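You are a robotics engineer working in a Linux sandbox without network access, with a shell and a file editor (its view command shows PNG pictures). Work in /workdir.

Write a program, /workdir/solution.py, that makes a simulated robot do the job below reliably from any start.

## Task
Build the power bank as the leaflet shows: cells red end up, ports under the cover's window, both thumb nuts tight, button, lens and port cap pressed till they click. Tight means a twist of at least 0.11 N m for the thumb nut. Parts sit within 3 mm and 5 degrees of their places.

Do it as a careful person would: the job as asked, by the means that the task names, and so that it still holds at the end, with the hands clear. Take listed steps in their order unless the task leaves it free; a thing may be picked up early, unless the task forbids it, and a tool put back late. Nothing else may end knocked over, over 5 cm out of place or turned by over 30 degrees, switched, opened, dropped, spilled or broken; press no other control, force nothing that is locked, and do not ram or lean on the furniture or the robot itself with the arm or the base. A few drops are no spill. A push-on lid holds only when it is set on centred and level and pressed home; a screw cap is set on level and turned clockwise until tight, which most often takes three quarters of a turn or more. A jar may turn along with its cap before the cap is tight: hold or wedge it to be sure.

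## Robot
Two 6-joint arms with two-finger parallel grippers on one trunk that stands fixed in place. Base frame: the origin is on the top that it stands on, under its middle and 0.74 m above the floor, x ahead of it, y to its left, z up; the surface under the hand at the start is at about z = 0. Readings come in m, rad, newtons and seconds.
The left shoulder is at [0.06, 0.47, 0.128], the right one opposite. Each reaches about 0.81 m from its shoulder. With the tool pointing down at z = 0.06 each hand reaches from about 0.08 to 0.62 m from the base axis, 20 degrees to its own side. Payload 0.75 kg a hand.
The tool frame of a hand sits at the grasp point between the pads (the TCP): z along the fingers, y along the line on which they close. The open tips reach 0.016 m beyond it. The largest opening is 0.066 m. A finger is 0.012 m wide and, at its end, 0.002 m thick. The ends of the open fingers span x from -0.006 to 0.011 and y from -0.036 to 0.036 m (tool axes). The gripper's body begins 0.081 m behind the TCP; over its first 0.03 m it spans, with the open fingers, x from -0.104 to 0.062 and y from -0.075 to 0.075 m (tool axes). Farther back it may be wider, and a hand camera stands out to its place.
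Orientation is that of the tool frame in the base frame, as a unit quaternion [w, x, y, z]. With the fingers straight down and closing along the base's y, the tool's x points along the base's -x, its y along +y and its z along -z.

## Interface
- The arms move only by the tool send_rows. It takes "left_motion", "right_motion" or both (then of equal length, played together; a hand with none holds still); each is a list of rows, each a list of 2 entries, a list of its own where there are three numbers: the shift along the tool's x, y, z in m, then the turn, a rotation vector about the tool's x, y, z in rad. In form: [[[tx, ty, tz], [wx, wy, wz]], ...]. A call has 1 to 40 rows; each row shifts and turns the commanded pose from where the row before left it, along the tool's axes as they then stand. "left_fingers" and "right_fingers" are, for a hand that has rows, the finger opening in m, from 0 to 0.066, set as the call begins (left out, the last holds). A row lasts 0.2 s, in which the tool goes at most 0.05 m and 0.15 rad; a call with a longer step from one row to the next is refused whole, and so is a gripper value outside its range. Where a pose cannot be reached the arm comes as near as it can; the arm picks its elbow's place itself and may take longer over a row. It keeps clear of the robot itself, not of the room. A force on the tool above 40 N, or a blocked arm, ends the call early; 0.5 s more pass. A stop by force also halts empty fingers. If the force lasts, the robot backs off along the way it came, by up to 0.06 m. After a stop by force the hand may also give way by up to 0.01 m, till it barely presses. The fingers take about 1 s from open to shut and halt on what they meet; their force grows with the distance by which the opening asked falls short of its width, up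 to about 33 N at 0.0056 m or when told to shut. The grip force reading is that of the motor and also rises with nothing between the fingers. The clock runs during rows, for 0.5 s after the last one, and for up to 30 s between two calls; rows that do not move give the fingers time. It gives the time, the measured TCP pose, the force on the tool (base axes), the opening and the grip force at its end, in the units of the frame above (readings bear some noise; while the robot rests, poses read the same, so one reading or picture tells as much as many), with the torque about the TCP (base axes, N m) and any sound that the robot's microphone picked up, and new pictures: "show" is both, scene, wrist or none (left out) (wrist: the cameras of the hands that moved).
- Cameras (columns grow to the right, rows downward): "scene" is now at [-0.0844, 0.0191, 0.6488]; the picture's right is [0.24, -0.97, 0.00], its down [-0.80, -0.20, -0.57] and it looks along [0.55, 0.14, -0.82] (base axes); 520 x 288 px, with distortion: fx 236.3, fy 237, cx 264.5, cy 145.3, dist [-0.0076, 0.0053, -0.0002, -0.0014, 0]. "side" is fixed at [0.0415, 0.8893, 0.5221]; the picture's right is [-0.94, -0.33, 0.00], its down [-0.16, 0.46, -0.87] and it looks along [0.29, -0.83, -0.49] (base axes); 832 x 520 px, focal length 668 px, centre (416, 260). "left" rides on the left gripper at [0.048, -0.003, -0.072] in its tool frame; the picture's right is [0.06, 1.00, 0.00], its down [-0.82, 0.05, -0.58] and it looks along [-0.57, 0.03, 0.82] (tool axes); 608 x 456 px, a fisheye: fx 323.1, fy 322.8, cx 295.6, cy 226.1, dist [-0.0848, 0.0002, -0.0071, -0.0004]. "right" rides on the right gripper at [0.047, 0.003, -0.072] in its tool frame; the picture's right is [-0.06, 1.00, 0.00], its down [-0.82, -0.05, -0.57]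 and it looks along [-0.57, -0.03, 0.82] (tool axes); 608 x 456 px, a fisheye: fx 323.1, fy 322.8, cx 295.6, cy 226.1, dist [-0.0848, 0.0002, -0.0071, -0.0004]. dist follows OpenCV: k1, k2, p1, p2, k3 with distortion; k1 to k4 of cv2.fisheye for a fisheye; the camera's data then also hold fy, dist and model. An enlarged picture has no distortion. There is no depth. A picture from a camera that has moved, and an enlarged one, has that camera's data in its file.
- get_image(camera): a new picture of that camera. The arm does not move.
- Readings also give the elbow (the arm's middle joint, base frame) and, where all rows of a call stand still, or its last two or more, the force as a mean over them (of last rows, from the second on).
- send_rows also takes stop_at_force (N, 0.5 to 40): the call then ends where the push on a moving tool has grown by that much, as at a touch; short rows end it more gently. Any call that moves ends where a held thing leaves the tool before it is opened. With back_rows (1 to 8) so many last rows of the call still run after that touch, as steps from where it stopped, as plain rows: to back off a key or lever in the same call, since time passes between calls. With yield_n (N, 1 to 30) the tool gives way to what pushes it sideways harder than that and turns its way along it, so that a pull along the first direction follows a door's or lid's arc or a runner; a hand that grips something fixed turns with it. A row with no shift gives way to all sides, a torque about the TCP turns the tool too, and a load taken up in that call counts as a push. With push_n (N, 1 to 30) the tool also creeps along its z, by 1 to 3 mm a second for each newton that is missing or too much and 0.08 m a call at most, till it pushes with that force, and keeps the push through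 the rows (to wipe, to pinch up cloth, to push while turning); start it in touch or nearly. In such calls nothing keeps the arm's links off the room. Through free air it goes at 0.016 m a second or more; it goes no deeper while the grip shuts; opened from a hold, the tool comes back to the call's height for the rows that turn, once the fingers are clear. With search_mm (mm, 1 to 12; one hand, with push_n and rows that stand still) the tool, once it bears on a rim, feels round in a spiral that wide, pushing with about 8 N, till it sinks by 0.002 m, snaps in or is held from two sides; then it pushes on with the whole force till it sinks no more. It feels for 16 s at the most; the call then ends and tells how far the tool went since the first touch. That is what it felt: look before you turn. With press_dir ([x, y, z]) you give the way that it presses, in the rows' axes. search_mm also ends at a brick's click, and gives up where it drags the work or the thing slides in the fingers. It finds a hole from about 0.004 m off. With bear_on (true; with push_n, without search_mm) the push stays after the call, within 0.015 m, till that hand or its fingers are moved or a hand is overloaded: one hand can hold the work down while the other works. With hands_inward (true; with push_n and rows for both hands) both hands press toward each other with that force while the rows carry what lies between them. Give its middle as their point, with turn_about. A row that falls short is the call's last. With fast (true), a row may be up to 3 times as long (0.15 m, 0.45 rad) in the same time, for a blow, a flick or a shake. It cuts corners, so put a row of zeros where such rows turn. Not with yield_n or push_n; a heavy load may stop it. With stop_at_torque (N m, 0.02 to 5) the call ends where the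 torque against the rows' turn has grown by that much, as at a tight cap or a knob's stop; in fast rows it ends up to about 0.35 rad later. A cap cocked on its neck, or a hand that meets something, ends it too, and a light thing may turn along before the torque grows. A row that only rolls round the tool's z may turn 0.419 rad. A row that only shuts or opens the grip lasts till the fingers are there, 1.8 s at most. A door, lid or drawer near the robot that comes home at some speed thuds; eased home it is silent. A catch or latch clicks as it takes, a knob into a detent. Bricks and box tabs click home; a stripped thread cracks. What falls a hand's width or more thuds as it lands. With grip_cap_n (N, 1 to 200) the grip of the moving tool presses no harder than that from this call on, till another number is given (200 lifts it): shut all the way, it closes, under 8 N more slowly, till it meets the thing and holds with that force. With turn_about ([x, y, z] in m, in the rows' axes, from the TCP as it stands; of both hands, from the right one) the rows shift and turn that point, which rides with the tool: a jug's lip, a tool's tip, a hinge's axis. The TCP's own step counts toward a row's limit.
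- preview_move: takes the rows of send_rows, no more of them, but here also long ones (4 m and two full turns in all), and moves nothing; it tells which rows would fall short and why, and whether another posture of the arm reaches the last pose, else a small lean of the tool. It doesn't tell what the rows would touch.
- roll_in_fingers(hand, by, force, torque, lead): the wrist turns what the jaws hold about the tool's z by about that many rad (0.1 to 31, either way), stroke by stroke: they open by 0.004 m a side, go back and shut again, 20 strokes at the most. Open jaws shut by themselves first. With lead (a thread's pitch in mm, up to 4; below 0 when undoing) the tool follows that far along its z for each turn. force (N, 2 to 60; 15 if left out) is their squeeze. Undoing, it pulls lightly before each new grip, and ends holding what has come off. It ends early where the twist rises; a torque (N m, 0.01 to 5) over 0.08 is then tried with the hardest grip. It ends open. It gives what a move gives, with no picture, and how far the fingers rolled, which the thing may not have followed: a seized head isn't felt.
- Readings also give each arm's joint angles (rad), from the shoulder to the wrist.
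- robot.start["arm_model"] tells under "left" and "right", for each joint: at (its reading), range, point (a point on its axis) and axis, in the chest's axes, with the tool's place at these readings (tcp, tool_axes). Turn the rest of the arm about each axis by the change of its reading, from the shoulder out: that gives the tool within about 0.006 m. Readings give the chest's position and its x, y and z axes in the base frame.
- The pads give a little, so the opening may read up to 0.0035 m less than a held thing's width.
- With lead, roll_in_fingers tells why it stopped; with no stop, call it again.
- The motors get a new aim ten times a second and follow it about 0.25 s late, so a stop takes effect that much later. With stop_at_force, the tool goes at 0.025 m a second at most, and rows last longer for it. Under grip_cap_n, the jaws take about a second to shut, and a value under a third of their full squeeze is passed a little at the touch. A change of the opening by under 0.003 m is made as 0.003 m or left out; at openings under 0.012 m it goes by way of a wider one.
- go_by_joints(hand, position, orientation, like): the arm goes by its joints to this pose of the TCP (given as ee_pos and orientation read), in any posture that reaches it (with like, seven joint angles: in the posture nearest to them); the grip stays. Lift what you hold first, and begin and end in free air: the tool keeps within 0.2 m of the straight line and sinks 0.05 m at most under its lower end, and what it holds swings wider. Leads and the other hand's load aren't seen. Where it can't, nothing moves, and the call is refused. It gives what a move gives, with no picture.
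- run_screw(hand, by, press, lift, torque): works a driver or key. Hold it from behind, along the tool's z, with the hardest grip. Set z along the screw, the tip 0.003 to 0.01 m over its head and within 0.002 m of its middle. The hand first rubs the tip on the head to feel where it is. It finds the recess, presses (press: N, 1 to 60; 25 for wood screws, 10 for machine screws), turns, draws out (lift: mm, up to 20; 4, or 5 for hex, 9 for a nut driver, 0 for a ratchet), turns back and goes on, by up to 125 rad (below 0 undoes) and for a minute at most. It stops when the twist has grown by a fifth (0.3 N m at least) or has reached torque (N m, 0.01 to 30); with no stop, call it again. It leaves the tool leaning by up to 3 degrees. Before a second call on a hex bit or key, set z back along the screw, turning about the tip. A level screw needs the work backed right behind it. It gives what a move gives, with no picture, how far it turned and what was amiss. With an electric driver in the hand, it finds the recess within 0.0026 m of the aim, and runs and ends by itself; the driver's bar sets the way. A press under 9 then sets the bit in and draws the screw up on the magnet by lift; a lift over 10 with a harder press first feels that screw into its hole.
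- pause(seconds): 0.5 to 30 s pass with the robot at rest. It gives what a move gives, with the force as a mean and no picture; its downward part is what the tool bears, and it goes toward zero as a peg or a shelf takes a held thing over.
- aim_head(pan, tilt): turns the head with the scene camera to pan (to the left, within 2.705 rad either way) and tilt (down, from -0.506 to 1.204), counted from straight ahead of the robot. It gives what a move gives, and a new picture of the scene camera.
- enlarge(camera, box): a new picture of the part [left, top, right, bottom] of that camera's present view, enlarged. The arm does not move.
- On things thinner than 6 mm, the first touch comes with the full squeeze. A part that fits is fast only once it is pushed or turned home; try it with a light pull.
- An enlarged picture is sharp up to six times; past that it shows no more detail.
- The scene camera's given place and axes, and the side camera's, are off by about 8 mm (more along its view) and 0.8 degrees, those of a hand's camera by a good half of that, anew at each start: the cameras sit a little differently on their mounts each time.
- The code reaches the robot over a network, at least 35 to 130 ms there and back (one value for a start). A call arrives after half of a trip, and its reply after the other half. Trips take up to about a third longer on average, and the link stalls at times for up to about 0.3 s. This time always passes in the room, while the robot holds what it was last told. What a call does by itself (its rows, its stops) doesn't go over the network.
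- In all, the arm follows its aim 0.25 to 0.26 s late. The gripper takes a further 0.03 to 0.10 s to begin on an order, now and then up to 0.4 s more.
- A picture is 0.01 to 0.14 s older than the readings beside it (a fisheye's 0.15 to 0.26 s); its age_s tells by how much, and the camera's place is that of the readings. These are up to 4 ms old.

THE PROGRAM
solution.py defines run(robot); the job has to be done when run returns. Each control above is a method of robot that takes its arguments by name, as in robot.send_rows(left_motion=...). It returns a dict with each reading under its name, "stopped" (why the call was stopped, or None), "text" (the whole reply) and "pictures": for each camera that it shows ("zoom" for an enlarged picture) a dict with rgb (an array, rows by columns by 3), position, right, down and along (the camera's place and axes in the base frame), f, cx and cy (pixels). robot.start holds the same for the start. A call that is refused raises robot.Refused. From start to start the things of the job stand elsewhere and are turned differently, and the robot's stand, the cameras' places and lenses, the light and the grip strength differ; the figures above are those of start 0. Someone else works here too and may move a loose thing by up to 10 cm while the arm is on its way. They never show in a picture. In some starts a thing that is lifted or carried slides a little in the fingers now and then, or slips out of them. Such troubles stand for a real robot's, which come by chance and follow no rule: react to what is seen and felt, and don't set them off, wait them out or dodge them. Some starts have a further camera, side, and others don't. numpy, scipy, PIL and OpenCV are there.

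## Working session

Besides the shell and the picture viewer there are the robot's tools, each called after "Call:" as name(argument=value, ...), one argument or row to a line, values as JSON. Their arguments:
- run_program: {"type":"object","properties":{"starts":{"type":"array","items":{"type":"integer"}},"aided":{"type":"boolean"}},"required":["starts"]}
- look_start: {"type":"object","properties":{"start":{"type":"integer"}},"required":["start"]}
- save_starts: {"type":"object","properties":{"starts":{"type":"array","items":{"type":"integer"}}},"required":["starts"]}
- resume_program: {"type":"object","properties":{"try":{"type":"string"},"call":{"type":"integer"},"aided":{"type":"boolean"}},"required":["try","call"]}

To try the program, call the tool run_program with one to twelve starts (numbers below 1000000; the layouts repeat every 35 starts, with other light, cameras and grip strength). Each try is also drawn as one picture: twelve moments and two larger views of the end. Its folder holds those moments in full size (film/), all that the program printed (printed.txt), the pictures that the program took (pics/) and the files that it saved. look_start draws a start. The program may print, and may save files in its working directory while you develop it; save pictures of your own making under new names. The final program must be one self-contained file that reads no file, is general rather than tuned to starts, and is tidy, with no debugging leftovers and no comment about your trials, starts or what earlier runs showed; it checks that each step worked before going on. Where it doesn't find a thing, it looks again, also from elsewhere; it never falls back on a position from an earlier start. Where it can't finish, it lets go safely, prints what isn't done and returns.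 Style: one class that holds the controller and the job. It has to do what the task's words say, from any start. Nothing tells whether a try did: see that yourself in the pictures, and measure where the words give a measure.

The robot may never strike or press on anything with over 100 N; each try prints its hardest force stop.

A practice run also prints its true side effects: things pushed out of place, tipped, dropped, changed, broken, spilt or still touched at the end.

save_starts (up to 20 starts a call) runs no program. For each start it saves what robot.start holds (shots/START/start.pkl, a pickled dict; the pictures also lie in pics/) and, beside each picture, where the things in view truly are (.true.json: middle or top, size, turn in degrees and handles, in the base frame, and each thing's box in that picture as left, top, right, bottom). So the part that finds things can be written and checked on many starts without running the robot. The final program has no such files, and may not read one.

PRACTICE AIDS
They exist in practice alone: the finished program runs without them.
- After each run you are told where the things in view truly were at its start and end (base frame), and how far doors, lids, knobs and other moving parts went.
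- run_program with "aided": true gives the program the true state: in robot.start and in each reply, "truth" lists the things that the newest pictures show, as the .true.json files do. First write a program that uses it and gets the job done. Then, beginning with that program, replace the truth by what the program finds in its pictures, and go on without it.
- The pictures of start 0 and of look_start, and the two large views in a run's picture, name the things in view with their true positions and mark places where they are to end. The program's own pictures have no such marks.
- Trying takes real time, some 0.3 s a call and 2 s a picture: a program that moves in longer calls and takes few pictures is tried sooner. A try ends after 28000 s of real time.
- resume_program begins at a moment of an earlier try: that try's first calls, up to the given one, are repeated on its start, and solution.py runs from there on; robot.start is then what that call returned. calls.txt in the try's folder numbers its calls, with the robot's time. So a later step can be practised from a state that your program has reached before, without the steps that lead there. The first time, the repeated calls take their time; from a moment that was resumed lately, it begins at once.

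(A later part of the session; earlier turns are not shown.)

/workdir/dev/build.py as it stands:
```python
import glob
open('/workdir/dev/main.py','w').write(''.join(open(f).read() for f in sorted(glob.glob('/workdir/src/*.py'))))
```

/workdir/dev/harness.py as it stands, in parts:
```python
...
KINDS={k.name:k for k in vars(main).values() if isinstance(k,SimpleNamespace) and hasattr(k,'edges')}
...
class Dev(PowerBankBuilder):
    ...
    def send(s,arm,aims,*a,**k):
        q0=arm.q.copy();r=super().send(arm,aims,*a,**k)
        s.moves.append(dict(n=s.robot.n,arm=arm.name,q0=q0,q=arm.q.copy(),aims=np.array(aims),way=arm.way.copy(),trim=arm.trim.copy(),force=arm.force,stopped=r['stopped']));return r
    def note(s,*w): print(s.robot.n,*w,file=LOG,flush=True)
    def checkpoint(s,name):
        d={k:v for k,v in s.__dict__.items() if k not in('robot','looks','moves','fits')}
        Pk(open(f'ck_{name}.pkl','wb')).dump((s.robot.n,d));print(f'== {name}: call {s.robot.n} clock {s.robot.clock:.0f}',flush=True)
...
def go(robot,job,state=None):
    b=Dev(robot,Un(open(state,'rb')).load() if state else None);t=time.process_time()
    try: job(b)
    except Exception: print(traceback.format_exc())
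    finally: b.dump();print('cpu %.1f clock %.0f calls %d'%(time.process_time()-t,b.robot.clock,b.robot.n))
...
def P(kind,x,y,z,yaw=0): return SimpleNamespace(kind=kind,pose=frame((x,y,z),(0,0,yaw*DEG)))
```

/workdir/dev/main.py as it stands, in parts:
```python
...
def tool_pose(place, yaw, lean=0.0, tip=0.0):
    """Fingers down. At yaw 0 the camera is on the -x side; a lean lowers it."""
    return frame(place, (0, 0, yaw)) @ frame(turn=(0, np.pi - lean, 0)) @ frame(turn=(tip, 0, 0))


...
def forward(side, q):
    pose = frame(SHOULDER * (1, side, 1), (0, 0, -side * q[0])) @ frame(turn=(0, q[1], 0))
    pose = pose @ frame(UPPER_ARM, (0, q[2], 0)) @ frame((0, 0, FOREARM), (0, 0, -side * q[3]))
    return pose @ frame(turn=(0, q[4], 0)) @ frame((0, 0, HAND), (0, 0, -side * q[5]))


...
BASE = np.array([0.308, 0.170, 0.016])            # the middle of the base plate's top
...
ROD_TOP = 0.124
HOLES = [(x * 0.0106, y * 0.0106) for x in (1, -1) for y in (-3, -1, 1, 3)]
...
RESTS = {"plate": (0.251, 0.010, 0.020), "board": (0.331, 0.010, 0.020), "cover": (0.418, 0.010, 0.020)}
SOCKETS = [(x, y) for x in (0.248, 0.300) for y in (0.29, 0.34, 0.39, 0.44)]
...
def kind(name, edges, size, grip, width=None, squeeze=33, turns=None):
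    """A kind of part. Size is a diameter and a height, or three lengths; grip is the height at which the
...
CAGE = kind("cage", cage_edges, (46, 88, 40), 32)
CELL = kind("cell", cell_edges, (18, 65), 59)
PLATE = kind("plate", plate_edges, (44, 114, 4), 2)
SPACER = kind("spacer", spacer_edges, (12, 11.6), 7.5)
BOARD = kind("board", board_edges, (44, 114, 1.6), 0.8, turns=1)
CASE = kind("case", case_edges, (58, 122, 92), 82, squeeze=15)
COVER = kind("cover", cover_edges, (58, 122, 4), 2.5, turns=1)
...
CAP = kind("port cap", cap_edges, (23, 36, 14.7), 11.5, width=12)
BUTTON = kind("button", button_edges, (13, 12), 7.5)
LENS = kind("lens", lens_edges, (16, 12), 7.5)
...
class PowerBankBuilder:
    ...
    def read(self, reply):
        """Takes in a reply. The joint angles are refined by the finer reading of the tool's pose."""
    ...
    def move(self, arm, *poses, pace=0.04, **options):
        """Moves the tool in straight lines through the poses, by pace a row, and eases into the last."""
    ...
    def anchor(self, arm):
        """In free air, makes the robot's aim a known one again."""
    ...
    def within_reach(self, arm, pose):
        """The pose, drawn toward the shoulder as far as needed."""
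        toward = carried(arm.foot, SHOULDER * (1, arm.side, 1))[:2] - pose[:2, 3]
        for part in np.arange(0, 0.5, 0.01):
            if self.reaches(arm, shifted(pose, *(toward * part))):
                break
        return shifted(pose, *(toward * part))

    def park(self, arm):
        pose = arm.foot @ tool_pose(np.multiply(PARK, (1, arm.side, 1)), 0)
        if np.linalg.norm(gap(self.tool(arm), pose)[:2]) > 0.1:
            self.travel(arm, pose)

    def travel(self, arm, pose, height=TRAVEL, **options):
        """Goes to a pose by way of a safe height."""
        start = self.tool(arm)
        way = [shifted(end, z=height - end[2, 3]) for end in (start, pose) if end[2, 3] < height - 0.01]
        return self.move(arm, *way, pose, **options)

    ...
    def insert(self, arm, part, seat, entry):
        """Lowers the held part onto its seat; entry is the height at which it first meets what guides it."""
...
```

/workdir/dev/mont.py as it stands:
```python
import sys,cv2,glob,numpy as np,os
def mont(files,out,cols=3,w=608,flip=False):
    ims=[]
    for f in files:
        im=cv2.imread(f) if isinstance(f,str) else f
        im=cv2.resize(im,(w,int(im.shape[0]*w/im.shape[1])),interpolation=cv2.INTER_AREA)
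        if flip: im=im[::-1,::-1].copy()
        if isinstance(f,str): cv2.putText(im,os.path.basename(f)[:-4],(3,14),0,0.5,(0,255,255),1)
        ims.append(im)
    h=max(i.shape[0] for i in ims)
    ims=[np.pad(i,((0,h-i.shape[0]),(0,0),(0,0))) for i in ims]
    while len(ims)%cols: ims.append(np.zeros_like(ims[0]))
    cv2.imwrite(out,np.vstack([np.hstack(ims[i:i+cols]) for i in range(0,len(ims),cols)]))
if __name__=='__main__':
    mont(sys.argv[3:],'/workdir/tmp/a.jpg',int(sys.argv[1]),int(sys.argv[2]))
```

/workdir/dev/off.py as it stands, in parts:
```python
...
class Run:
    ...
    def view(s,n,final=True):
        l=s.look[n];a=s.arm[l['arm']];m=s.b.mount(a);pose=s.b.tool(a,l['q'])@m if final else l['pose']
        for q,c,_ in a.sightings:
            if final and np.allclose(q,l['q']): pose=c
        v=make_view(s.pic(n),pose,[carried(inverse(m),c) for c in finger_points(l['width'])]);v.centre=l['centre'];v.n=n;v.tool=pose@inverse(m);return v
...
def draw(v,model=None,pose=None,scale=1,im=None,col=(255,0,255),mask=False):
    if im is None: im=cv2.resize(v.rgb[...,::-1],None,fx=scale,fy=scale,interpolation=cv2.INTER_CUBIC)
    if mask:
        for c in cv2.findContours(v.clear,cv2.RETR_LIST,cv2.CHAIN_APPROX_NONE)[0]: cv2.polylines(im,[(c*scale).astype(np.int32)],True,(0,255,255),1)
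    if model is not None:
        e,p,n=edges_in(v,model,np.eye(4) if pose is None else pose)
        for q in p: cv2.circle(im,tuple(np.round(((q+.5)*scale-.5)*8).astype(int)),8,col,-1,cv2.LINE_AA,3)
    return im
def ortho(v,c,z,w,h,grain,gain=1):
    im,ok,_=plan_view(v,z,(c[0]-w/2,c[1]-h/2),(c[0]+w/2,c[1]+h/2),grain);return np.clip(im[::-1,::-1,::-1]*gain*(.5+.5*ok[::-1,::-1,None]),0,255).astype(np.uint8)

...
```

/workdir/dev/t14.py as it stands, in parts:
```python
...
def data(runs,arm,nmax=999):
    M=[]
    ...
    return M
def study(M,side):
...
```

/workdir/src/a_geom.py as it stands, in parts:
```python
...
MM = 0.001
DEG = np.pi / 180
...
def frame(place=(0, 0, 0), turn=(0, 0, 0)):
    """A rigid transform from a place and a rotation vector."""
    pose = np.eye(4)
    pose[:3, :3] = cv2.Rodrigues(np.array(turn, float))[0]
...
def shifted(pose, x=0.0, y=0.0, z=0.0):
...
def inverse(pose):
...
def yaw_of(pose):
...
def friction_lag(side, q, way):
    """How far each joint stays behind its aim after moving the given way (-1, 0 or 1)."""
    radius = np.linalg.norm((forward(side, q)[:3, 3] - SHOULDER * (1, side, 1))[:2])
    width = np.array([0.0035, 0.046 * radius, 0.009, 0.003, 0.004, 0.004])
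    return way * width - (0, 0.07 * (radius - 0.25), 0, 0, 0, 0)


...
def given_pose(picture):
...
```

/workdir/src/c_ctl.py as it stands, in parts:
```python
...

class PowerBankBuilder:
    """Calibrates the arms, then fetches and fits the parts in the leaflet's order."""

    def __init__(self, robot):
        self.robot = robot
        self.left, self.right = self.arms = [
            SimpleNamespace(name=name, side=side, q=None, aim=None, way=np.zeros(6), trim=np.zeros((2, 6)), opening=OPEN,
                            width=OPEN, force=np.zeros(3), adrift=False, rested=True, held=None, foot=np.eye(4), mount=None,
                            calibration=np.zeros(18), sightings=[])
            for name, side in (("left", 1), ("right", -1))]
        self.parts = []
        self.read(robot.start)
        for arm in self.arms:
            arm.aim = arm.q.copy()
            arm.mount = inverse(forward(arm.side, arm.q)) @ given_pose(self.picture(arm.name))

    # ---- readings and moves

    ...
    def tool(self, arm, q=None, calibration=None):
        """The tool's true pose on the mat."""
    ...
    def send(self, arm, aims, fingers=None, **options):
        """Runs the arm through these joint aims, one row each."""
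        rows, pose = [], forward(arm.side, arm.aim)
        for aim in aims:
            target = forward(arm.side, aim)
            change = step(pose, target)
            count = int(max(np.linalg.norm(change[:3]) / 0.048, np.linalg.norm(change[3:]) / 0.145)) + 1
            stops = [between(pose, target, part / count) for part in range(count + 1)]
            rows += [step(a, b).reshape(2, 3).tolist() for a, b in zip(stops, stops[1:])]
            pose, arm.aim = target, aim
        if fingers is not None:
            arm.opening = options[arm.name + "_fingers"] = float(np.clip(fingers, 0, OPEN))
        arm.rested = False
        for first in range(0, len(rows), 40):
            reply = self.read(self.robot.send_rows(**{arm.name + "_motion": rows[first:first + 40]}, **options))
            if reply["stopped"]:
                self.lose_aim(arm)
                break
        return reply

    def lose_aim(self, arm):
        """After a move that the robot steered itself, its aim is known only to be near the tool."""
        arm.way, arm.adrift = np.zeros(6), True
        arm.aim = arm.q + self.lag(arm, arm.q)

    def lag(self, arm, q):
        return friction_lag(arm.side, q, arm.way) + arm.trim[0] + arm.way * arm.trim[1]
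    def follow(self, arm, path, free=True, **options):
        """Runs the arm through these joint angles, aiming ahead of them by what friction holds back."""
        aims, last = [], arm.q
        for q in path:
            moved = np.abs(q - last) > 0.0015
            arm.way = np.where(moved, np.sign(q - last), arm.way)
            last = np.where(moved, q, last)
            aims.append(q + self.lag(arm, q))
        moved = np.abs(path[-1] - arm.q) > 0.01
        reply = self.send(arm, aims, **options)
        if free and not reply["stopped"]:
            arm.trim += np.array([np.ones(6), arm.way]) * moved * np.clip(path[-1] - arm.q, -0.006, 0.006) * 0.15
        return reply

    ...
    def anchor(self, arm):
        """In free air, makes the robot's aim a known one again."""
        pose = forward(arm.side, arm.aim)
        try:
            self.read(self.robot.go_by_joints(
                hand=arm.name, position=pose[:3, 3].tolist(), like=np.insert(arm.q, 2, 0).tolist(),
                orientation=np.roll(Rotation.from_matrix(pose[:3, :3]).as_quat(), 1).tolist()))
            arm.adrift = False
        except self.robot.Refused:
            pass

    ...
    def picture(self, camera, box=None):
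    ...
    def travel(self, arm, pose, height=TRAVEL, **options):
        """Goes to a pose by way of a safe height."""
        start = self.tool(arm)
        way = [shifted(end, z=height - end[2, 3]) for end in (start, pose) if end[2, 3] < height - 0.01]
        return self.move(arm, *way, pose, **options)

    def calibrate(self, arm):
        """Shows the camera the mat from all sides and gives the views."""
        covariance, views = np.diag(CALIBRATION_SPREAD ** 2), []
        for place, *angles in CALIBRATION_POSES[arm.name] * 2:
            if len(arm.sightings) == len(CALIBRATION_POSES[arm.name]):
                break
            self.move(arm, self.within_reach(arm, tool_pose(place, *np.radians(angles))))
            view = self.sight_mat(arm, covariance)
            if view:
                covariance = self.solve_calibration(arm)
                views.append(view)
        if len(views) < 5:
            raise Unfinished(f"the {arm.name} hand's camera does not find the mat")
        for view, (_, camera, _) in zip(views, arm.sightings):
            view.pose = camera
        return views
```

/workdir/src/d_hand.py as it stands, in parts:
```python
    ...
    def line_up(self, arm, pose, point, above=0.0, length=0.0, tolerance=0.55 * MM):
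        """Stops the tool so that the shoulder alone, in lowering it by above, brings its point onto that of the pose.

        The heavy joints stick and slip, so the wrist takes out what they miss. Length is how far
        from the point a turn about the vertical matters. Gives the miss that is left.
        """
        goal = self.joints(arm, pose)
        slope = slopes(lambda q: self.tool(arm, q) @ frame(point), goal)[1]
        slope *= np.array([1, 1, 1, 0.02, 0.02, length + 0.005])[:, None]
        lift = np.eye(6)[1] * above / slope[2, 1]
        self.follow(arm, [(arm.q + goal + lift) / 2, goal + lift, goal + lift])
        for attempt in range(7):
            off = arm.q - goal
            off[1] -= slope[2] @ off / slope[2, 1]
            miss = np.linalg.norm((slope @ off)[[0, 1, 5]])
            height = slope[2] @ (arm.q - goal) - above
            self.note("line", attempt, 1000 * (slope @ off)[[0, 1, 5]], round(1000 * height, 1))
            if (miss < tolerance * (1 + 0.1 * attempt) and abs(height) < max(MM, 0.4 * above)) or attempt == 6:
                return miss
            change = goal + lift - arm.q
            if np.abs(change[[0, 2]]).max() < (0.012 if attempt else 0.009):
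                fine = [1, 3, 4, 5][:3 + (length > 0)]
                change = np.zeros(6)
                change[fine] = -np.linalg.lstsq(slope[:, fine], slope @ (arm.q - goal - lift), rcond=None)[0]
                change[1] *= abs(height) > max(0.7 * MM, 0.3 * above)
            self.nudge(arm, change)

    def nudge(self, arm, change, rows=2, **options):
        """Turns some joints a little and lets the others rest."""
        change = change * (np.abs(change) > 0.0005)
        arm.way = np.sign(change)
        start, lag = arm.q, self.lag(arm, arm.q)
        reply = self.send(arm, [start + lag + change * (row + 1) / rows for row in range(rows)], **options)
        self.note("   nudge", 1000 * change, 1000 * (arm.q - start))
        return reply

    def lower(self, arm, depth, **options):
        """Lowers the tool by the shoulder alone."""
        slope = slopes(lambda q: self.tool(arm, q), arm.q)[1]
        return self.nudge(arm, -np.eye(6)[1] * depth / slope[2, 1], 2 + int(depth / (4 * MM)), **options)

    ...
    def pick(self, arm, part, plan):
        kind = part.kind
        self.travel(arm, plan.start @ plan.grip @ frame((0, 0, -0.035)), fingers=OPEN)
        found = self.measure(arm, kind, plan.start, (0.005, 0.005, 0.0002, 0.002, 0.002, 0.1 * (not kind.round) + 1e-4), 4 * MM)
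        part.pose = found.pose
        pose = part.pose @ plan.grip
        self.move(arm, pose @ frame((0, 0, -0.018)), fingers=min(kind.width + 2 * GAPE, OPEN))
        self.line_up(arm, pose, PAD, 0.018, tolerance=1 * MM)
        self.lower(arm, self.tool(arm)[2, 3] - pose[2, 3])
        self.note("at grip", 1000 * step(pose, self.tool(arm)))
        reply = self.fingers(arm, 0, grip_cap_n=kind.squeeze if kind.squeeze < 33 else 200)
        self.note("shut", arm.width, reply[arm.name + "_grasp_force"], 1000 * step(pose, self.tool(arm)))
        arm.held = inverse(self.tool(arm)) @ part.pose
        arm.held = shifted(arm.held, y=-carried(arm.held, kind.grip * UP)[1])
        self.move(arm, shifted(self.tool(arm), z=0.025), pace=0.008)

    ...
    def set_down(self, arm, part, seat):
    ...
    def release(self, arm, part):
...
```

```bash
cd /workdir; cut -c1-1300 runs/014_start0/log.txt; grep anchor runs/014_start1/log.txt; cd dev; sed -i '/^study/d' t14.py; python3 - <<'E'
from t14 import *
study(data(['014_start0'],'left'),1)
study(data(['014_start1'],'left'),1)
E
```

```text
3 {'stopped': None, 'text': 'every row is in reach', 'every row is in reach': '', 'pictures': {}}
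4 {'stopped': None, 'text': 'left hand would fall short: row 2 (row 2: joint 5 at its end (1 is at the shoulder); short by 0.811 m and 0.0 rad; no clear posture reaches the last pose from here)', 'left hand would fall short': 'row 2 (row 2: joint 5 at its end (1 is at the shoulder); short by 0.811 m and 0.0 rad; no clear posture reaches the last pose from here)', 'pictures': {}}
4 {'at': [0.662, -0.05829, 0.0, 1.50988, -0.00122, 1.70013, 0.66113], 'range': [[-3.05433, 3.05433], [-1.81514, 1.22173], [0.0, 0.0], [0.03491, 3.10669], [-3.05433, 3.05433], [-1.8326, 2.19911], [-3.05433, 3.05433]], 'point': [[0.06, 0.47, -0.048], [0.06, 0.47, 0.0], [0.06, 0.47, 0.0], [0.0931, 0.4442, 0.303], [0.2497, 0.3221, 0.3268], [0.328, 0.2611, 0.3387], [0.3273, 0.2619, 0.2339]], 'axis': [[0.0, 0.0, -1.0], [0.6147, 0.7887, 0.0], [0.0, 0.0, 0.0], [0.6147, 0.7887, 0.0], [-0.7831, 0.6104, -0.1189], [0.6146, 0.7888, 0.0013], [0.0072, -0.0072, 0.9999]], 'slides': [False, False, False, False, False, False, False], 'tcp': [0.3267, 0.2625, 0.1389], 'tool_axes': [[-1.0, 0.0, 0.0064], [0.0001, 1.0, 0.0072], [-0.0064, 0.0072, -1.0]]}
4 02, 0.02]
left_grip_width: 0.0661
left_grasp_force: 0.0
left_joint angles: [0.661, -0.058, 0.0, 1.51, -0.002, 1.7, 0.661]
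left_elbow: [0.0929, 0.444, 0.4312]
right_ee_pos: [0.3536, -0.0304, 0.2186]
right_orientation: [-0.003, -0.001, 1.0, -0.006]
right_ft_force: [1.2, 1.3, 0.5]
right_ft_torque: [-0.11, 0.08, -0.01]
right_grip_width: 0.0661
right_grasp_force: 0.2
right_joint angles: [0.983, 0.846, 0.0, 0.253, 0.0, 2.056, 0.979]
right_elbow: [0.2069, -0.25, 0.282]
chest position: [0.0002, -0.0, 0.1282]
chest axes: [[1.0, 0.0, 0.0], [0.0, 1.0, 0.0], [0.0, 0.0, 1.0]]
head pan, tilt: [0.248, 0.962]
5 anchor [-0.25  0.09  0.18  1.23 -0.04 -0.03] 1.1  -0.26, -0.04]
right_grip_width: 0.0661
right_grasp_force: 0.0
right_joint angles: [0.983, 0.843, 0.0, 0.237, 0.0, 2.066, 0.981]
right_elbow: [0.2061, -0.251, 0.2832]
chest position: [0.0002, -0.0, 0.1282]
chest axes: [[1.0, 0.0, 0.0], [0.0, 1.0, 0.0], [0.0, 0.0, 1.0]]
head pan, tilt: [0.248, 0.962]
6 anchor [ 0.52 16.57  6.91  3.85 -4.79  0.1 ] 0.7999999999999998  -0.29, -0.05]
right_grip_width: 0.0661
right_grasp_force: 0.2
right_joint angles: [0.983, 0.86, 0.0, 0.244, 0.003, 2.061, 0.981]
right_elbow: [0.208, -0.2489, 0.279]
chest position: [0.0002, -0.0, 0.1282]
chest axes: [[1.0, 0.0, 0.0], [0.0, 1.0, 0.0], [0.0, 0.0, 1.0]]
head pan, tilt: [0.248, 0.962]
5 anchor [0. 0. 0. 0. 0. 0.] 1.2  0.29, 0.02]
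6 anchor [-0.55  0.68  0.22  1.98  0.17  0.43] 0.9000000000000001 -0.07, 0.01]
- [0. 0. 0. 0. 0. 0.] w [ 4.07 46.63 10.25  3.11  4.8   5.36] b [ -0.06  -9.01 -13.03   0.38   2.04   1.31 -39.99] 
   rms [2.09 4.44 8.93 2.8  5.42 3.29] [35 39 37 32 38 37]
E [-0.84  0.56 -2.24  2.36  3.21 -0.88] w [ 4.24 45.75  8.61  3.2   4.6   5.08] b [  0.    -8.56  -5.37   0.    -1.8    0.   -52.96] 
   rms [2.09 3.95 4.49 2.53 3.44 3.28] [35 39 37 32 38 37]
- [0. 0. 0. 0. 0. 0.] w [ 3.78 47.02  9.09  3.16  3.36  5.81] b [ -0.17 -11.21 -10.66   0.6    3.31   0.08 -46.78] 
   rms [1.66 4.35 8.76 2.77 5.31 2.88] [35 39 37 32 38 37]
E [-0.47  0.29 -2.23  1.32  1.47  0.33] w [ 3.87 46.24  8.27  2.99  3.11  5.48] b [  0.   -11.54  -3.02   0.    -2.17   0.   -49.76] 
   rms [1.64 3.58 5.54 2.46 4.03 2.91] [35 39 37 32 38 37]
```

```bash
cd /workdir/dev; cat > t15.py <<'E'
from off import *
def table(run,arm='left',side=1):
    out=[]
    for m in Run(run).moves:
        if m['arm']!=arm or m['stopped']: continue
        a=m['aims'];q=m['q'];prev=a[-3] if len(a)>3 else m['q0']+(a[-1]-q)
        d=a[-1]-prev;ok=(abs(d)>.008)&(abs(q-m['q0'])>.01)&(np.sign(d)==m['way'])
        T=forward(side,q);h=np.array([np.cos(q[0]),-side*np.sin(q[0]),0]);t=np.array([side*np.sin(q[0]),np.cos(q[0]),0])
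        out.append(np.r_[a[-1]-q,m['way']*ok,np.sin(q[1]+.196),np.sin(q[1]+q[2]),T[:3,2]@h,T[:3,0]@h,T[:3,2]@t,T[:3,0]@t,d])
    return np.array(out)
if __name__=='__main__':
  for run in sys.argv[1:]:
    D=table(run);print(run)
    for j in range(6):
        d=D[D[:,6+j]!=0];w=d[:,6+j];u,f,hz,hx,tz,tx=d[:,12:18].T;one=w*0+1
        X={0:[w],1:[w,w*u,w*f,one,u,f,hz],2:[w,w*f,one,f,hz],3:[w,tz,tx],4:[w,one,hz,hx],5:[w]}[j]+[d[:,18+j]/.1];X=np.array(X).T;y=d[:,j]*1000
        c=np.linalg.lstsq(X,y,rcond=None)[0];print(j,c,'rms',(y-X@c).std().round(2))
E
python3 t15.py 014_start0 014_start1
```

```text
014_start0
0 [3.41 1.34] rms 2.03
1 [ -32.19   12.88   45.09  109.33  -14.46 -120.86    1.14    4.05] rms 3.48
2 [ 139.18 -133.42  -69.16   56.89   -0.59    6.2 ] rms 5.06
3 [  1.73 -18.1    0.43  -0.48] rms 1.73
4 [ 1.11  4.67 -1.23  3.49  9.23] rms 3.9
5 [3.95 0.7 ] rms 3.29
014_start1
0 [3.41 0.66] rms 1.64
1 [ 87.33   7.69 -74.97  44.35 -17.55 -57.28  -5.68   5.64] rms 2.67
2 [ 127.18 -121.87 -116.08  106.01    7.56    4.41] rms 5.12
3 [  2.75 -13.7    1.83  -3.78] rms 1.71
4 [ 0.49  3.16 -3.06 -1.19  7.75] rms 4.03
5 [3.48 1.73] rms 2.61
```

```bash
cd /workdir; cat > solution.py <<'E'
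import sys; sys.path.insert(0,'/workdir/dev')
from harness import *
def job(b):
    L,R=b.left,b.right
    for a in b.arms: b.anchor(a)
    b.park(R)
    b.move(L,tool_pose((.308,.17,.17),-1,0))
    def wait(t): b.read(b.robot.pause(seconds=t));return L.q.copy()
    wait(1)
    for sg in(1,1,-1,-1):
        q0=L.q.copy();b.send(L,[L.aim+sg*np.array([.03,-.06,.04,.03,.03,.03])]);b.note('step',sg,(L.aim-L.q)*1000)
        for t in(.5,.5,1,3): wait(t);b.note('   wait',t,(L.aim-L.q)*1000)
    rng=np.random.default_rng(0)
    for k in range(36):
        p=(rng.uniform(.2,.45),rng.uniform(-.1,.5),rng.uniform(.17,.27)) if k<24 else (rng.uniform(.12,.15),rng.uniform(-.0,.24),rng.uniform(.05,.09))
        T=b.within_reach(L,tool_pose(p,rng.uniform(-2,1) if k<24 else -1.57,rng.uniform(-.3,.3),rng.uniform(-.2,.2)))
        if k==24: b.travel(L,T)
        else: b.move(L,T)
        wait(.8);b.moves[-1]['q']=L.q.copy()
def run(robot): go(robot,job)
E
```

```text
(no output)
```

Call:
run_program(
  starts=[0,1],
)

```text
start 0: the program ran to its end; ended at 189 s after 99 calls; force stops 0; side effects: none; picture: runs/015_start0/film.png
truly, at the start (base frame, m): cell cage middle [0.456, 0.183, 0.028], turned -122.0 degrees; cell middle [0.264, 0.478, 0.041], turned 172.0 degrees; cell middle [0.248, 0.39, 0.041], turned -90.0 degrees; cell middle [0.248, 0.34, 0.041], turned -90.0 degrees; cell middle [0.248, 0.29, 0.041], turned -90.0 degrees; cell middle [0.3, 0.44, 0.041], turned -90.0 degrees; cell middle [0.3, 0.39, 0.041], turned -90.0 degrees; cell middle [0.3, 0.34, 0.041], turned -90.0 degrees; cell middle [0.3, 0.29, 0.041], turned -90.0 degrees; contact plate middle [0.251, 0.01, 0.022], turned -90.0 degrees; spacer middle [0.325, -0.149, 0.006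], turned -97.0 degrees; spacer middle [0.215, -0.084, 0.014], turned 175.0 degrees; charger board middle [0.331, 0.01, 0.026], turned -90.0 degrees; orange case middle [0.413, 0.405, 0.054], turned -90.0 degrees; top cover middle [0.418, 0.01, 0.026], turned -90.0 degrees; thumb nut middle [0.241, -0.15, 0.009], turned -64.0 degrees
truly, at the end (base frame, m): cell cage middle [0.456, 0.183, 0.028], turned -122.0 degrees; cell middle [0.264, 0.478, 0.041], turned 172.0 degrees; cell middle [0.248, 0.39, 0.041], turned -90.0 degrees; cell middle [0.248, 0.34, 0.041], turned -90.0 degrees; cell middle [0.248, 0.29, 0.041], turned -90.0 degrees; cell middle [0.3, 0.44, 0.041], turned -90.0 degrees; cell middle [0.3, 0.39, 0.041], turned -90.0 degrees; cell middle [0.3, 0.34, 0.041], turned -90.0 degrees; cell middle [0.3, 0.29, 0.041], turned -90.0 degrees; contact plate middle [0.251, 0.01, 0.022], turned -90.0 degrees; spacer middle [0.325, -0.149, 0.006], turned -97.0 degrees; spacer middle [0.215, -0.084, 0.014], turned 175.0 degrees; charger board middle [0.331, 0.01, 0.026], turned -90.0 degrees; orange case middle [0.413, 0.405, 0.054], turned -90.0 degrees; top cover middle [0.418, 0.01, 0.026], turned -90.0 degrees; thumb nut middle [0.241, -0.15, 0.009], turned -64.0 degrees
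cpu 0.6 clock 189 calls 99

start 1: the program ran to its end; ended at 189 s after 98 calls; force stops 0; side effects: none; picture: runs/015_start1/film.png
truly, at the start (base frame, m): cell cage middle [0.454, 0.25, 0.028], turned 118.0 degrees; cell middle [0.229, 0.468, 0.041], turned -143.0 degrees; cell middle [0.248, 0.39, 0.041], turned -90.0 degrees; cell middle [0.248, 0.34, 0.041], turned -90.0 degrees; cell middle [0.248, 0.29, 0.041], turned -90.0 degrees; cell middle [0.3, 0.44, 0.041], turned -90.0 degrees; cell middle [0.3, 0.39, 0.041], turned -90.0 degrees; cell middle [0.3, 0.34, 0.041], turned -90.0 degrees; cell middle [0.3, 0.29, 0.041], turned -90.0 degrees; contact plate middle [0.251, 0.01, 0.022], turned -90.0 degrees; spacer middle [0.212, -0.12, 0.014], turned 58.0 degrees; spacer middle [0.26, -0.106, 0.014], turned -40.0 degrees; charger board middle [0.331, 0.01, 0.026], turned -90.0 degrees; orange case middle [0.413, 0.405, 0.054], turned -90.0 degrees; top cover middle [0.418, 0.01, 0.026], turned -90.0 degrees; thumb nut middle [0.308, -0.15, 0.007], turned -61.0 degrees
truly, at the end (base frame, m): cell cage middle [0.454, 0.25, 0.028], turned 118.0 degrees; cell middle [0.229, 0.468, 0.041], turned -143.0 degrees; cell middle [0.248, 0.39, 0.041], turned -90.0 degrees; cell middle [0.248, 0.34, 0.041], turned -90.0 degrees; cell middle [0.248, 0.29, 0.041], turned -90.0 degrees; cell middle [0.3, 0.44, 0.041], turned -90.0 degrees; cell middle [0.3, 0.39, 0.041], turned -90.0 degrees; cell middle [0.3, 0.34, 0.041], turned -90.0 degrees; cell middle [0.3, 0.29, 0.041], turned -90.0 degrees; contact plate middle [0.251, 0.01, 0.022], turned -90.0 degrees; spacer middle [0.212, -0.12, 0.014], turned 58.0 degrees; spacer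 middle [0.26, -0.106, 0.014], turned -40.0 degrees; charger board middle [0.331, 0.01, 0.026], turned -90.0 degrees; orange case middle [0.413, 0.405, 0.054], turned -90.0 degrees; top cover middle [0.418, 0.01, 0.026], turned -90.0 degrees; thumb nut middle [0.308, -0.15, 0.007], turned -61.0 degrees
cpu 0.6 clock 189 calls 98
```

```bash
cd /workdir; cat runs/015_start0/log.txt; cd dev; python3 - <<'E'
from t15 import *
for run in('015_start0','015_start1',None):
    D=table(run)[5:] if run else np.vstack([table(r)[5:] for r in('015_start0','015_start1')]);print(run)
    for j in range(6):
        d=D[D[:,6+j]!=0];w=d[:,6+j];u,f,hz,hx,tz,tx=d[:,12:18].T;one=w*0+1;r=.3*(u+f)+.2*hz
        X={0:[w],1:[w,w*r,one,u,f,hz],2:[w,w*f,f,hz],3:[w,tz,tx],4:[w,hz,hx],5:[w]}[j];X=np.array(X).T;y=d[:,j]*1000
        c=np.linalg.lstsq(X,y,rcond=None)[0];print(j,c,'rms',(y-X@c).std().round(2))
E
```

```text
8 step 1 [  2.57 -38.41   1.16   5.45   6.93   1.64]
9    wait 0.5 [  0.74 -35.18  -2.83   5.97   4.88   1.9 ]
10    wait 0.5 [  0.67 -34.37  -4.01   5.93   5.08   1.88]
11    wait 1 [  0.81 -33.52  -4.93   4.71   5.1    1.98]
12    wait 3 [  0.71 -31.92  -6.27   4.66   5.01   1.95]
13 step 1 [  5.78 -36.03   2.64   5.62   5.91   8.93]
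14    wait 0.5 [  5.52 -35.18   1.61   3.79  -0.35   8.19]
15    wait 0.5 [  4.85 -34.64   1.06   4.17  -0.41   7.95]
16    wait 1 [  4.84 -33.65  -0.28   3.56  -0.12   8.01]
17    wait 3 [  4.45 -33.25  -1.09   3.38  -1.1    7.89]
18 step -1 [  0.58   1.6  -19.61  -8.32  -2.01   1.59]
19    wait 0.5 [  0.66  -2.26 -16.56  -5.08   0.45   3.7 ]
20    wait 0.5 [  0.88  -2.42 -15.73  -4.98   0.71   3.77]
21    wait 1 [  1.77  -2.73 -14.7   -5.36   1.53   4.74]
22    wait 3 [  2.14  -3.93 -12.67  -5.65   2.18   4.57]
23 step -1 [  0.71   0.42 -19.83  -8.56  -4.02  -1.97]
24    wait 0.5 [  0.75  -2.8  -17.12  -2.94   0.42  -2.29]
25    wait 0.5 [  0.93  -3.28 -15.86  -3.21   0.51  -2.21]
26    wait 1 [  1.    -3.63 -14.42  -3.18   0.75  -2.19]
27    wait 3 [  1.49  -4.04 -12.6   -3.12   1.49  -2.04]
015_start0
0 [3.12] rms 2.73
1 [  6.41  31.22   6.84 -20.92 -21.85   0.12] rms 5.22
2 [ -5.84  14.6   -3.65 -18.86] rms 9.8
3 [ 2.6  -9.59  0.78] rms 2.59
4 [4.19 1.7  2.3 ] rms 6.16
5 [2.89] rms 3.61
015_start1
0 [2.48] rms 2.23
1 [  2.13  39.91   4.97 -13.9  -20.41   0.06] rms 3.09
2 [ 14.17  -6.54  -9.55 -11.36] rms 6.23
3 [ 1.42 -8.08  1.33] rms 2.47
4 [ 3.5  -1.83 -3.78] rms 4.1
5 [3.16] rms 3.75
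None
0 [2.8] rms 2.63
1 [  4.3   35.51   5.83 -17.43 -21.05   0.14] rms 4.53
2 [  4.09   4.11  -6.59 -15.22] rms 8.7
3 [ 2.02 -8.8   1.06] rms 2.61
4 [ 3.86  0.01 -0.75] rms 5.76
5 [3.03] rms 3.7
```

```bash
cd /workdir/dev; python3 - <<'E'
from t15 import *
A,B=table('015_start0')[5:],table('015_start1')[5:]
ms=[m for m in Run('015_start0').moves if m['arm']=='left'][5:]
for a,b,m in zip(A,B,ms):
    r=.3*(a[12]+a[13])+.2*a[14];w=np.array([3,46*r,8,3,4,3.5]);print(m['q'],(a[:6]*1000-m['way']*w).round(0),(b[:6]*1000-m['way']*w).round(0),m['way'].astype(int))
E
```

```text
[ 0.84  0.6   0.9   0.24  1.71 -1.09] [  1. -29.  -4.   2.   3.  -0.] [ -0. -28.  -6.   2.  -2.  -1.] [-1  1 -1  1  1 -1]
[ 0.56 -0.02  1.65 -0.22  1.69  1.38] [  4. -20.  -3.  -3.  -3.   4.] [  1. -17.  -9.  -1.   3.   5.] [-1 -1  1 -1  1  1]
[ 0.96  0.69  0.5   0.12  1.78 -0.48] [ -1. -23. -20.   3.   7.   2.] [ -1. -25. -15.   5.   3.  -4.] [ 1  1 -1  1  1 -1]
[ 0.92  0.07  1.69  0.11  1.36 -0.74] [  2. -20.  -5.   3.   0.   2.] [ -0. -21.  -5.   5.  -2.  -5.] [-1 -1  1 -1 -1 -1]
[ 0.91  0.33  1.   -0.13  1.79  1.82] [  2. -18. -13.  -0.   3.   2.] [  1. -26.   0.   1.  -8.  -0.] [-1  1 -1 -1  1  1]
[ 0.85  0.41  1.17 -0.05  1.63  1.01] [  0. -29.   2.  -1.  -7.  -2.] [  2. -24.  -8.  -2.   1.   7.] [-1  1  1  1 -1 -1]
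[ 0.16 -0.35  1.83 -0.02  1.61 -0.77] [ -2. -16.  -6.  -3.  -5.   2.] [  0. -15.  -4.   1.  -4.   4.] [-1 -1  1  1  1 -1]
[0.83 0.36 1.15 0.17 1.59 1.52] [  2. -30.   6.  -2.  -7.   1.] [  3. -26.  -3.  -4.  -4.   4.] [ 1  1 -1  1  1  1]
[ 0.32 -0.79  2.17  0.08  1.5  -0.93] [ 0. -9. -4.  0. -2. -2.] [ 3. -6. -8. -0. -1.  7.] [-1 -1  1  1  1 -1]
[1.08 0.78 0.42 0.16 2.14 1.53] [  1. -55.  46.  -1. -28.  -1.] [  1. -31.   3.  -3.  -4.  -1.] [ 1  1 -1  1  1  1]
[1.03 0.62 0.83 0.13 1.74 0.79] [  1. -31.   5.   3.  -7.  -0.] [  2. -23. -12.   1.   6.   2.] [-1 -1  1 -1 -1 -1]
[-0.03 -0.43  2.09  0.05  1.67 -1.72] [  5. -17.  -2.  -0.   1.   4.] [  2. -14.  -6.   4.  -0.   3.] [-1 -1  1 -1  1 -1]
[-0.15 -0.3   1.93  0.18  1.61 -0.88] [ -0. -10.  -6.   3.   3.   1.] [  1. -14.  -3.   3.   0.   3.] [-1  1 -1  1 -1  1]
[0.62 0.43 0.91 0.11 1.77 0.14] [ -2. -26.  -2.   6.  -5.  -3.] [  2. -24.  -7.  -0.  -5.   5.] [ 1  1 -1 -1  1  1]
[ 0.31 -0.27  1.85  0.25  1.6   1.12] [  4. -15.  -9.  -1.   0.   3.] [  1. -14.  -8.   2.   2.   1.] [-1 -1  1  1  1  1]
[-0.03 -0.14  1.97  0.01  0.99  0.53] [  2. -22.  -3.  -1.  -7.   2.] [ -2. -20.  -9.   6.  -1.  -2.] [-1  1  1 -1 -1 -1]
[ 0.02 -0.56  1.98 -0.09  1.78  0.46] [ 5. -7. -4. -2. -5. 10.] [ -6. -13.  -5.   5.   1.  -2.] [ 1 -1 -1 -1  1 -1]
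[-0.04  0.01  1.67  0.14  1.55 -0.43] [  3. -19.  -1.   4.  -1.   1.] [  1. -21.  -0.   4.   0.  -2.] [-1  1 -1  1 -1 -1]
[ 0.64 -0.69  2.17  0.07  1.44 -1.26] [ 11. -10.  -7.  -5.  -1.  13.] [  1.  -7. -10.   3.   4.   5.] [ 1 -1  1 -1 -1 -1]
[ 0.61  0.05  1.42  0.12  1.44 -1.17] [  2. -20.  -6.   4.   0.  -2.] [ -1. -19. -11.   1.   1.   3.] [-1  1 -1  1  1  1]
[ 0.94  0.23  1.15 -0.01  1.94  0.62] [  2. -20.  -6.   5.  -0.   3.] [ -0. -18. -10.   2.   2.   6.] [ 1  1 -1 -1  1  1]
[ 0.86  0.82  0.43  0.04  1.85 -0.26] [  1. -32.  -7.   1.  -3.   6.] [  0. -17. -36.  -4.  17.   1.] [-1  1 -1  1  1 -1]
[ 0.56  0.07  1.59  0.09  1.3  -0.23] [  1. -20.  -4.   1.   1.   6.] [ -0. -14. -15.   0.   7.   3.] [-1 -1  1  1 -1 -1]
[ 0.83  0.53  0.83 -0.23  1.69  0.59] [  3. -28.  -6.  -3.  -3.   1.] [  0. -28.  -8.  -4.   1.   3.] [ 1  1 -1 -1  1  1]
[ 1.28 -0.24  2.48  0.04  0.7  -0.32] [-2. -7. -8.  3.  2.  0.] [ 2. -9. -9. -2.  3.  5.] [ 1  1  1  1 -1 -1]
[ 1.38  0.68  1.13  0.01  1.6  -0.18] [  3. -26. -12.   2.   6.   2.] [ -1. -23. -14.   2.   8.  -3.] [ 1  1 -1 -1  1  1]
[ 1.3   0.12  1.94  0.08  1.35 -0.28] [ -1. -23.  -3.   4.  -4.  -6.] [ -3. -22.  -7.   0.   2.  -1.] [-1 -1  1  1 -1 -1]
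[ 1.32  0.24  1.82  0.2   1.14 -0.34] [ -1. -17.  -3.   4.  -6.  -7.] [ -2. -19.  -6.  -1.   0.   2.] [ 1  1 -1  1 -1 -1]
[ 1.26  0.18  1.94  0.28  0.87 -0.49] [  0. -16. -12.   1.  -2.   2.] [  0. -18. -11.  -1.   6.   8.] [-1 -1  1  1 -1 -1]
[ 1.45  0.26  1.71 -0.15  1.27 -0.07] [  2. -15. -11.  -0.   5.  -4.] [  0. -17. -11.  -2.   5.   4.] [ 1  1 -1 -1  1  1]
[ 1.07 -0.19  2.35  0.37  0.85 -0.75] [  3. -14.  -6.   5.  -4.   4.] [ -2. -11. -12.   1.   7.   2.] [-1 -1  1  1 -1 -1]
[ 1.27  0.05  2.12 -0.    1.2  -0.3 ] [  2. -12.  -5.   4.   1.   1.] [ -0.  -9. -10.  -2.   8.   1.] [ 1  1 -1 -1  1  1]
[ 1.35  0.24  1.83  0.11  0.83 -0.29] [  1. -22.  -4.  -1.  -7.   0.] [ -4. -21. -12.   2.   3.  -1.] [ 1  1 -1  1 -1 -1]
[ 1.47  0.32  1.68 -0.19  1.12 -0.02] [ -1. -23.  -4.   4.  -4.  -2.] [ -5. -21. -12.   5.   5. -10.] [ 1  1 -1 -1  1  1]
[ 1.17  0.09  2.12  0.31  0.88 -0.61] [ -0. -19.  -5.   5.  -4.   1.] [ -2. -19.  -9.  -1.   5.   1.] [-1 -1  1  1 -1 -1]
[ 1.43  0.21  1.9  -0.14  0.91 -0.06] [ -3. -25.  -1.   3.  -4.  -3.] [ -2. -20.  -8.   3.   7.  -3.] [ 1  1 -1 -1 -1  1]
```

```bash
cd /workdir
python3 - <<'E'
p='src/a_geom.py';s=open(p).read()
s=s.replace('''    width = np.array([0.0035, 0.046 * radius, 0.009, 0.003, 0.004, 0.004])
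    return way * width - (0, 0.07 * (radius - 0.25), 0, 0, 0, 0)
''','''    width = np.array([0.003, 0.003 + 0.038 * radius, 0.008, 0.0025, 0.004, 0.0035])
    return way * width - (0, 0.052 * radius, 0.007, 0, 0, 0)
''')
open(p,'w').write(s)
p='src/c_ctl.py';s=open(p).read()
s=s.replace('''class PowerBankBuilder:''','''class Mishap(Exception):
    """Something went wrong that another try can put right."""


class PowerBankBuilder:''')
s=s.replace('''            arm.aim = arm.q.copy()
            arm.mount = inverse(forward(arm.side, arm.q)) @ given_pose(self.picture(arm.name))
''','''            arm.mount = inverse(forward(arm.side, arm.q)) @ given_pose(self.picture(arm.name))
            self.lose_aim(arm)
''')
s=s.replace('''            if reply["stopped"]:
                self.lose_aim(arm)
                break
        return reply
''','''            if reply["stopped"]:
                self.lose_aim(arm)
                break
        if arm.held is not None and arm.width < 0.5 * arm.grip_width:
            arm.held = None
            raise Mishap("it slipped out of the fingers")
        return reply
''')
s=s.replace('''        arm.way, arm.adrift = np.zeros(6), True
        arm.aim = arm.q + self.lag(arm, arm.q)
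''','''        arm.aim, arm.way, arm.adrift = arm.q.copy(), np.zeros(6), True
''')
s=s.replace("if free and not reply","if free and not arm.adrift and not reply")
s=s.replace('''        pose = forward(arm.side, arm.aim)
        try:''','''        aim = arm.q + self.lag(arm, arm.q)
        pose = forward(arm.side, aim)
        try:''').replace("            arm.adrift = False\n","            arm.aim, arm.adrift = aim, False\n")
s=s.replace('''        start = self.tool(arm)
        way = [shifted(end, z=height - end[2, 3]) for end in (start, pose) if end[2, 3] < height - 0.01]
        return self.move(arm, *way, pose, **options)
''','''        start = self.tool(arm)
        if arm.adrift:
            self.move(arm, shifted(start, z=max(height - start[2, 3], 0)))
            self.anchor(arm)
            start = self.tool(arm)
        way = [shifted(end, z=height - end[2, 3]) for end in (start, pose) if end[2, 3] < height - 0.01]
        return self.move(arm, *way, pose, **options)
''')
s=s.replace("            self.move(arm, self.within_reach(arm, tool_pose(place, *np.radians(angles))))","            self.travel(arm, self.within_reach(arm, tool_pose(place, *np.radians(angles))), height=0.14)")
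s=s.replace("held=None, foot","held=None, grip_width=0.0, foot")
open(p,'w').write(s)
p='src/d_hand.py';s=open(p).read()
a=s.index("    def nudge(");b=s.index("    def lower(")
s=s[:a]+'''    def nudge(self, arm, change, rows=2, **options):
        """Turns some joints a little and lets the others rest."""
        turned, heavy = np.abs(change) > 0.0007, np.array([False, True, True, False, False, False])
        start, before = arm.q, self.lag(arm, arm.q)
        arm.way = np.where(turned, np.sign(change), arm.way * ~heavy)
        aim = self.lag(arm, start) + np.where(heavy, start, arm.aim - before)
        reply = self.send(arm, [aim + change * turned * min(row / rows, 1) for row in range(1, rows + 2)], **options)
        self.note("   nudge", 1000 * change, 1000 * (arm.q - start))
        return reply

'''+s[b:]
s=s.replace("[(arm.q + goal + lift) / 2, goal + lift, goal + lift]","[(arm.q + goal + lift) / 2] + [goal + lift] * 3")
s=s.replace('''        arm.held = inverse(self.tool(arm)) @ part.pose
''','''        if not kind.width - 4 * MM < arm.width < kind.width + 2 * MM:
            raise Mishap("the fingers did not close on it")
        arm.held, arm.grip_width = inverse(self.tool(arm)) @ part.pose, arm.width
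''')
open(p,'w').write(s)
E
python3 dev/build.py
cat >> dev/harness.py <<'E'
def do(b,part,seat,entry,leans=(0,-8,8,-16,16),drop=0,arm=None,keep=False):
    arm=arm or b.left
    for k in range(3):
        try:
            plan=b.plan(arm,part,shifted(seat,z=drop),leans);b.note('PLAN',part.kind.name,round(plan.rating*1000,1),plan.lean,round(yaw_of(plan.start)/DEG),round(yaw_of(plan.seat)/DEG))
            assert plan.rating>-.003
            b.pick(arm,part,plan)
            if entry: b.insert(arm,part,plan.seat,entry)
            else: b.set_down(arm,part,plan.seat)
            if keep: return plan
            b.release(arm,part);part.pose=shifted(plan.seat,z=-drop);return plan
        except Mishap as e: b.note('MISHAP',e);print('MISHAP',b.robot.n,e)
    raise Unfinished
E
cat > solution.py <<'E'
import sys; sys.path.insert(0,'/workdir/dev')
from harness import *
def job(b):
    L,R=b.left,b.right
    b.park(R)
    b.calibrate(L);b.park(L);b.calibrate(R);b.park(R)
    b.note(L.trim*1000,R.trim*1000)
    b.parts=[P(CAGE,.456,.183,.008,-32)]+[P(CELL,*s,.008) for s in SOCKETS if s!=(.248,.44)]+[P(CELL,.264,.478,.008),P(PLATE,*RESTS['plate']),P(BOARD,*RESTS['board']),P(COVER,*RESTS['cover']),P(CASE,.413,.405,.008),
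      P(SPACER,.325,-.149,0),P(SPACER,.215,-.084,.008),P(CAP,.376,.161,.008,59),P(LENS,.431,.108,.008),P(BUTTON,.431,-.092,.008)]
    b.checkpoint('cal')
    do(b,b.parts[0],frame(BASE),.021)
    for k in range(8): do(b,b.parts[1+k],frame(BASE+(*HOLES[k],0)),.056,drop=.012)
    b.checkpoint('cells')
    do(b,b.parts[9],frame(BASE+(0,0,.065)),ROD_TOP)
    b.checkpoint('plate')
def run(robot): go(robot,job)
E
cd dev; python3 - <<'E'
from off import *
r=Run('013_start0');ims=[]
for n,k,pose,cam in r.fits:
    if n in(94,108,204,254,269,179):
        for m in(n-1,n):
            v=r.view(m,False);ims.append(draw(v,KINDS[k].edges,pose,mask=True))
for l in r.looks[-4:]:
    if l['box'] is not None: ims.append(draw(r.view(l['n'])))
    else: pass
v=r.view(r.looks[-3]['n']);ims.append(ortho(v,(.251,.01),.020,.08,.13,.0002))
mont(ims,'/workdir/tmp/a.jpg',5,380)
E
```

```text
(no output)
```

Call:
run_program(
  starts=[0],
)

```text
start 0: the program ran to its end; ended at 349 s after 280 calls; force stops 0; side effects: none; picture: runs/016_start0/film.png
truly, at the start (base frame, m): cell cage middle [0.456, 0.183, 0.028], turned -122.0 degrees; cell middle [0.264, 0.478, 0.041], turned 172.0 degrees; cell middle [0.248, 0.39, 0.041], turned -90.0 degrees; cell middle [0.248, 0.34, 0.041], turned -90.0 degrees; cell middle [0.248, 0.29, 0.041], turned -90.0 degrees; cell middle [0.3, 0.44, 0.041], turned -90.0 degrees; cell middle [0.3, 0.39, 0.041], turned -90.0 degrees; cell middle [0.3, 0.34, 0.041], turned -90.0 degrees; cell middle [0.3, 0.29, 0.041], turned -90.0 degrees; contact plate middle [0.251, 0.01, 0.022], turned -90.0 degrees; spacer middle [0.325, -0.149, 0.006], turned -97.0 degrees; spacer middle [0.215, -0.084, 0.014], turned 175.0 degrees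; charger board middle [0.331, 0.01, 0.026], turned -90.0 degrees; orange case middle [0.413, 0.405, 0.054], turned -90.0 degrees; top cover middle [0.418, 0.01, 0.026], turned -90.0 degrees; thumb nut middle [0.241, -0.15, 0.009], turned -64.0 degrees
truly, at the end (base frame, m): cell cage middle [0.308, 0.17, 0.036], turned -90.0 degrees; cell middle [0.297, 0.201, 0.048], turned 52.0 degrees; cell middle [0.319, 0.18, 0.048], turned -148.0 degrees; cell middle [0.319, 0.159, 0.048], turned -134.0 degrees; cell middle [0.319, 0.138, 0.048], turned -165.0 degrees; cell middle [0.297, 0.181, 0.048], turned -124.0 degrees; cell middle [0.297, 0.159, 0.048], turned -124.0 degrees; cell middle [0.298, 0.138, 0.048], turned -108.0 degrees; cell middle [0.319, 0.201, 0.048], turned -124.0 degrees; contact plate middle [0.308, 0.17, 0.083], turned -90.0 degrees; spacer middle [0.325, -0.149, 0.006], turned -97.0 degrees; spacer middle [0.215, -0.084, 0.014], turned 175.0 degrees; charger board middle [0.331, 0.01, 0.026], turned -90.0 degrees; orange case middle [0.413, 0.405, 0.054], turned -90.0 degrees; top cover middle [0.418, 0.01, 0.026], turned -90.0 degrees; thumb nut middle [0.241, -0.15, 0.009], turned -64.0 degrees
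== cal: call 63 clock 73
MISHAP 136 it slipped out of the fingers
== cells: call 260 clock 323
== plate: call 280 clock 349
cpu 5.5 clock 349 calls 280
```

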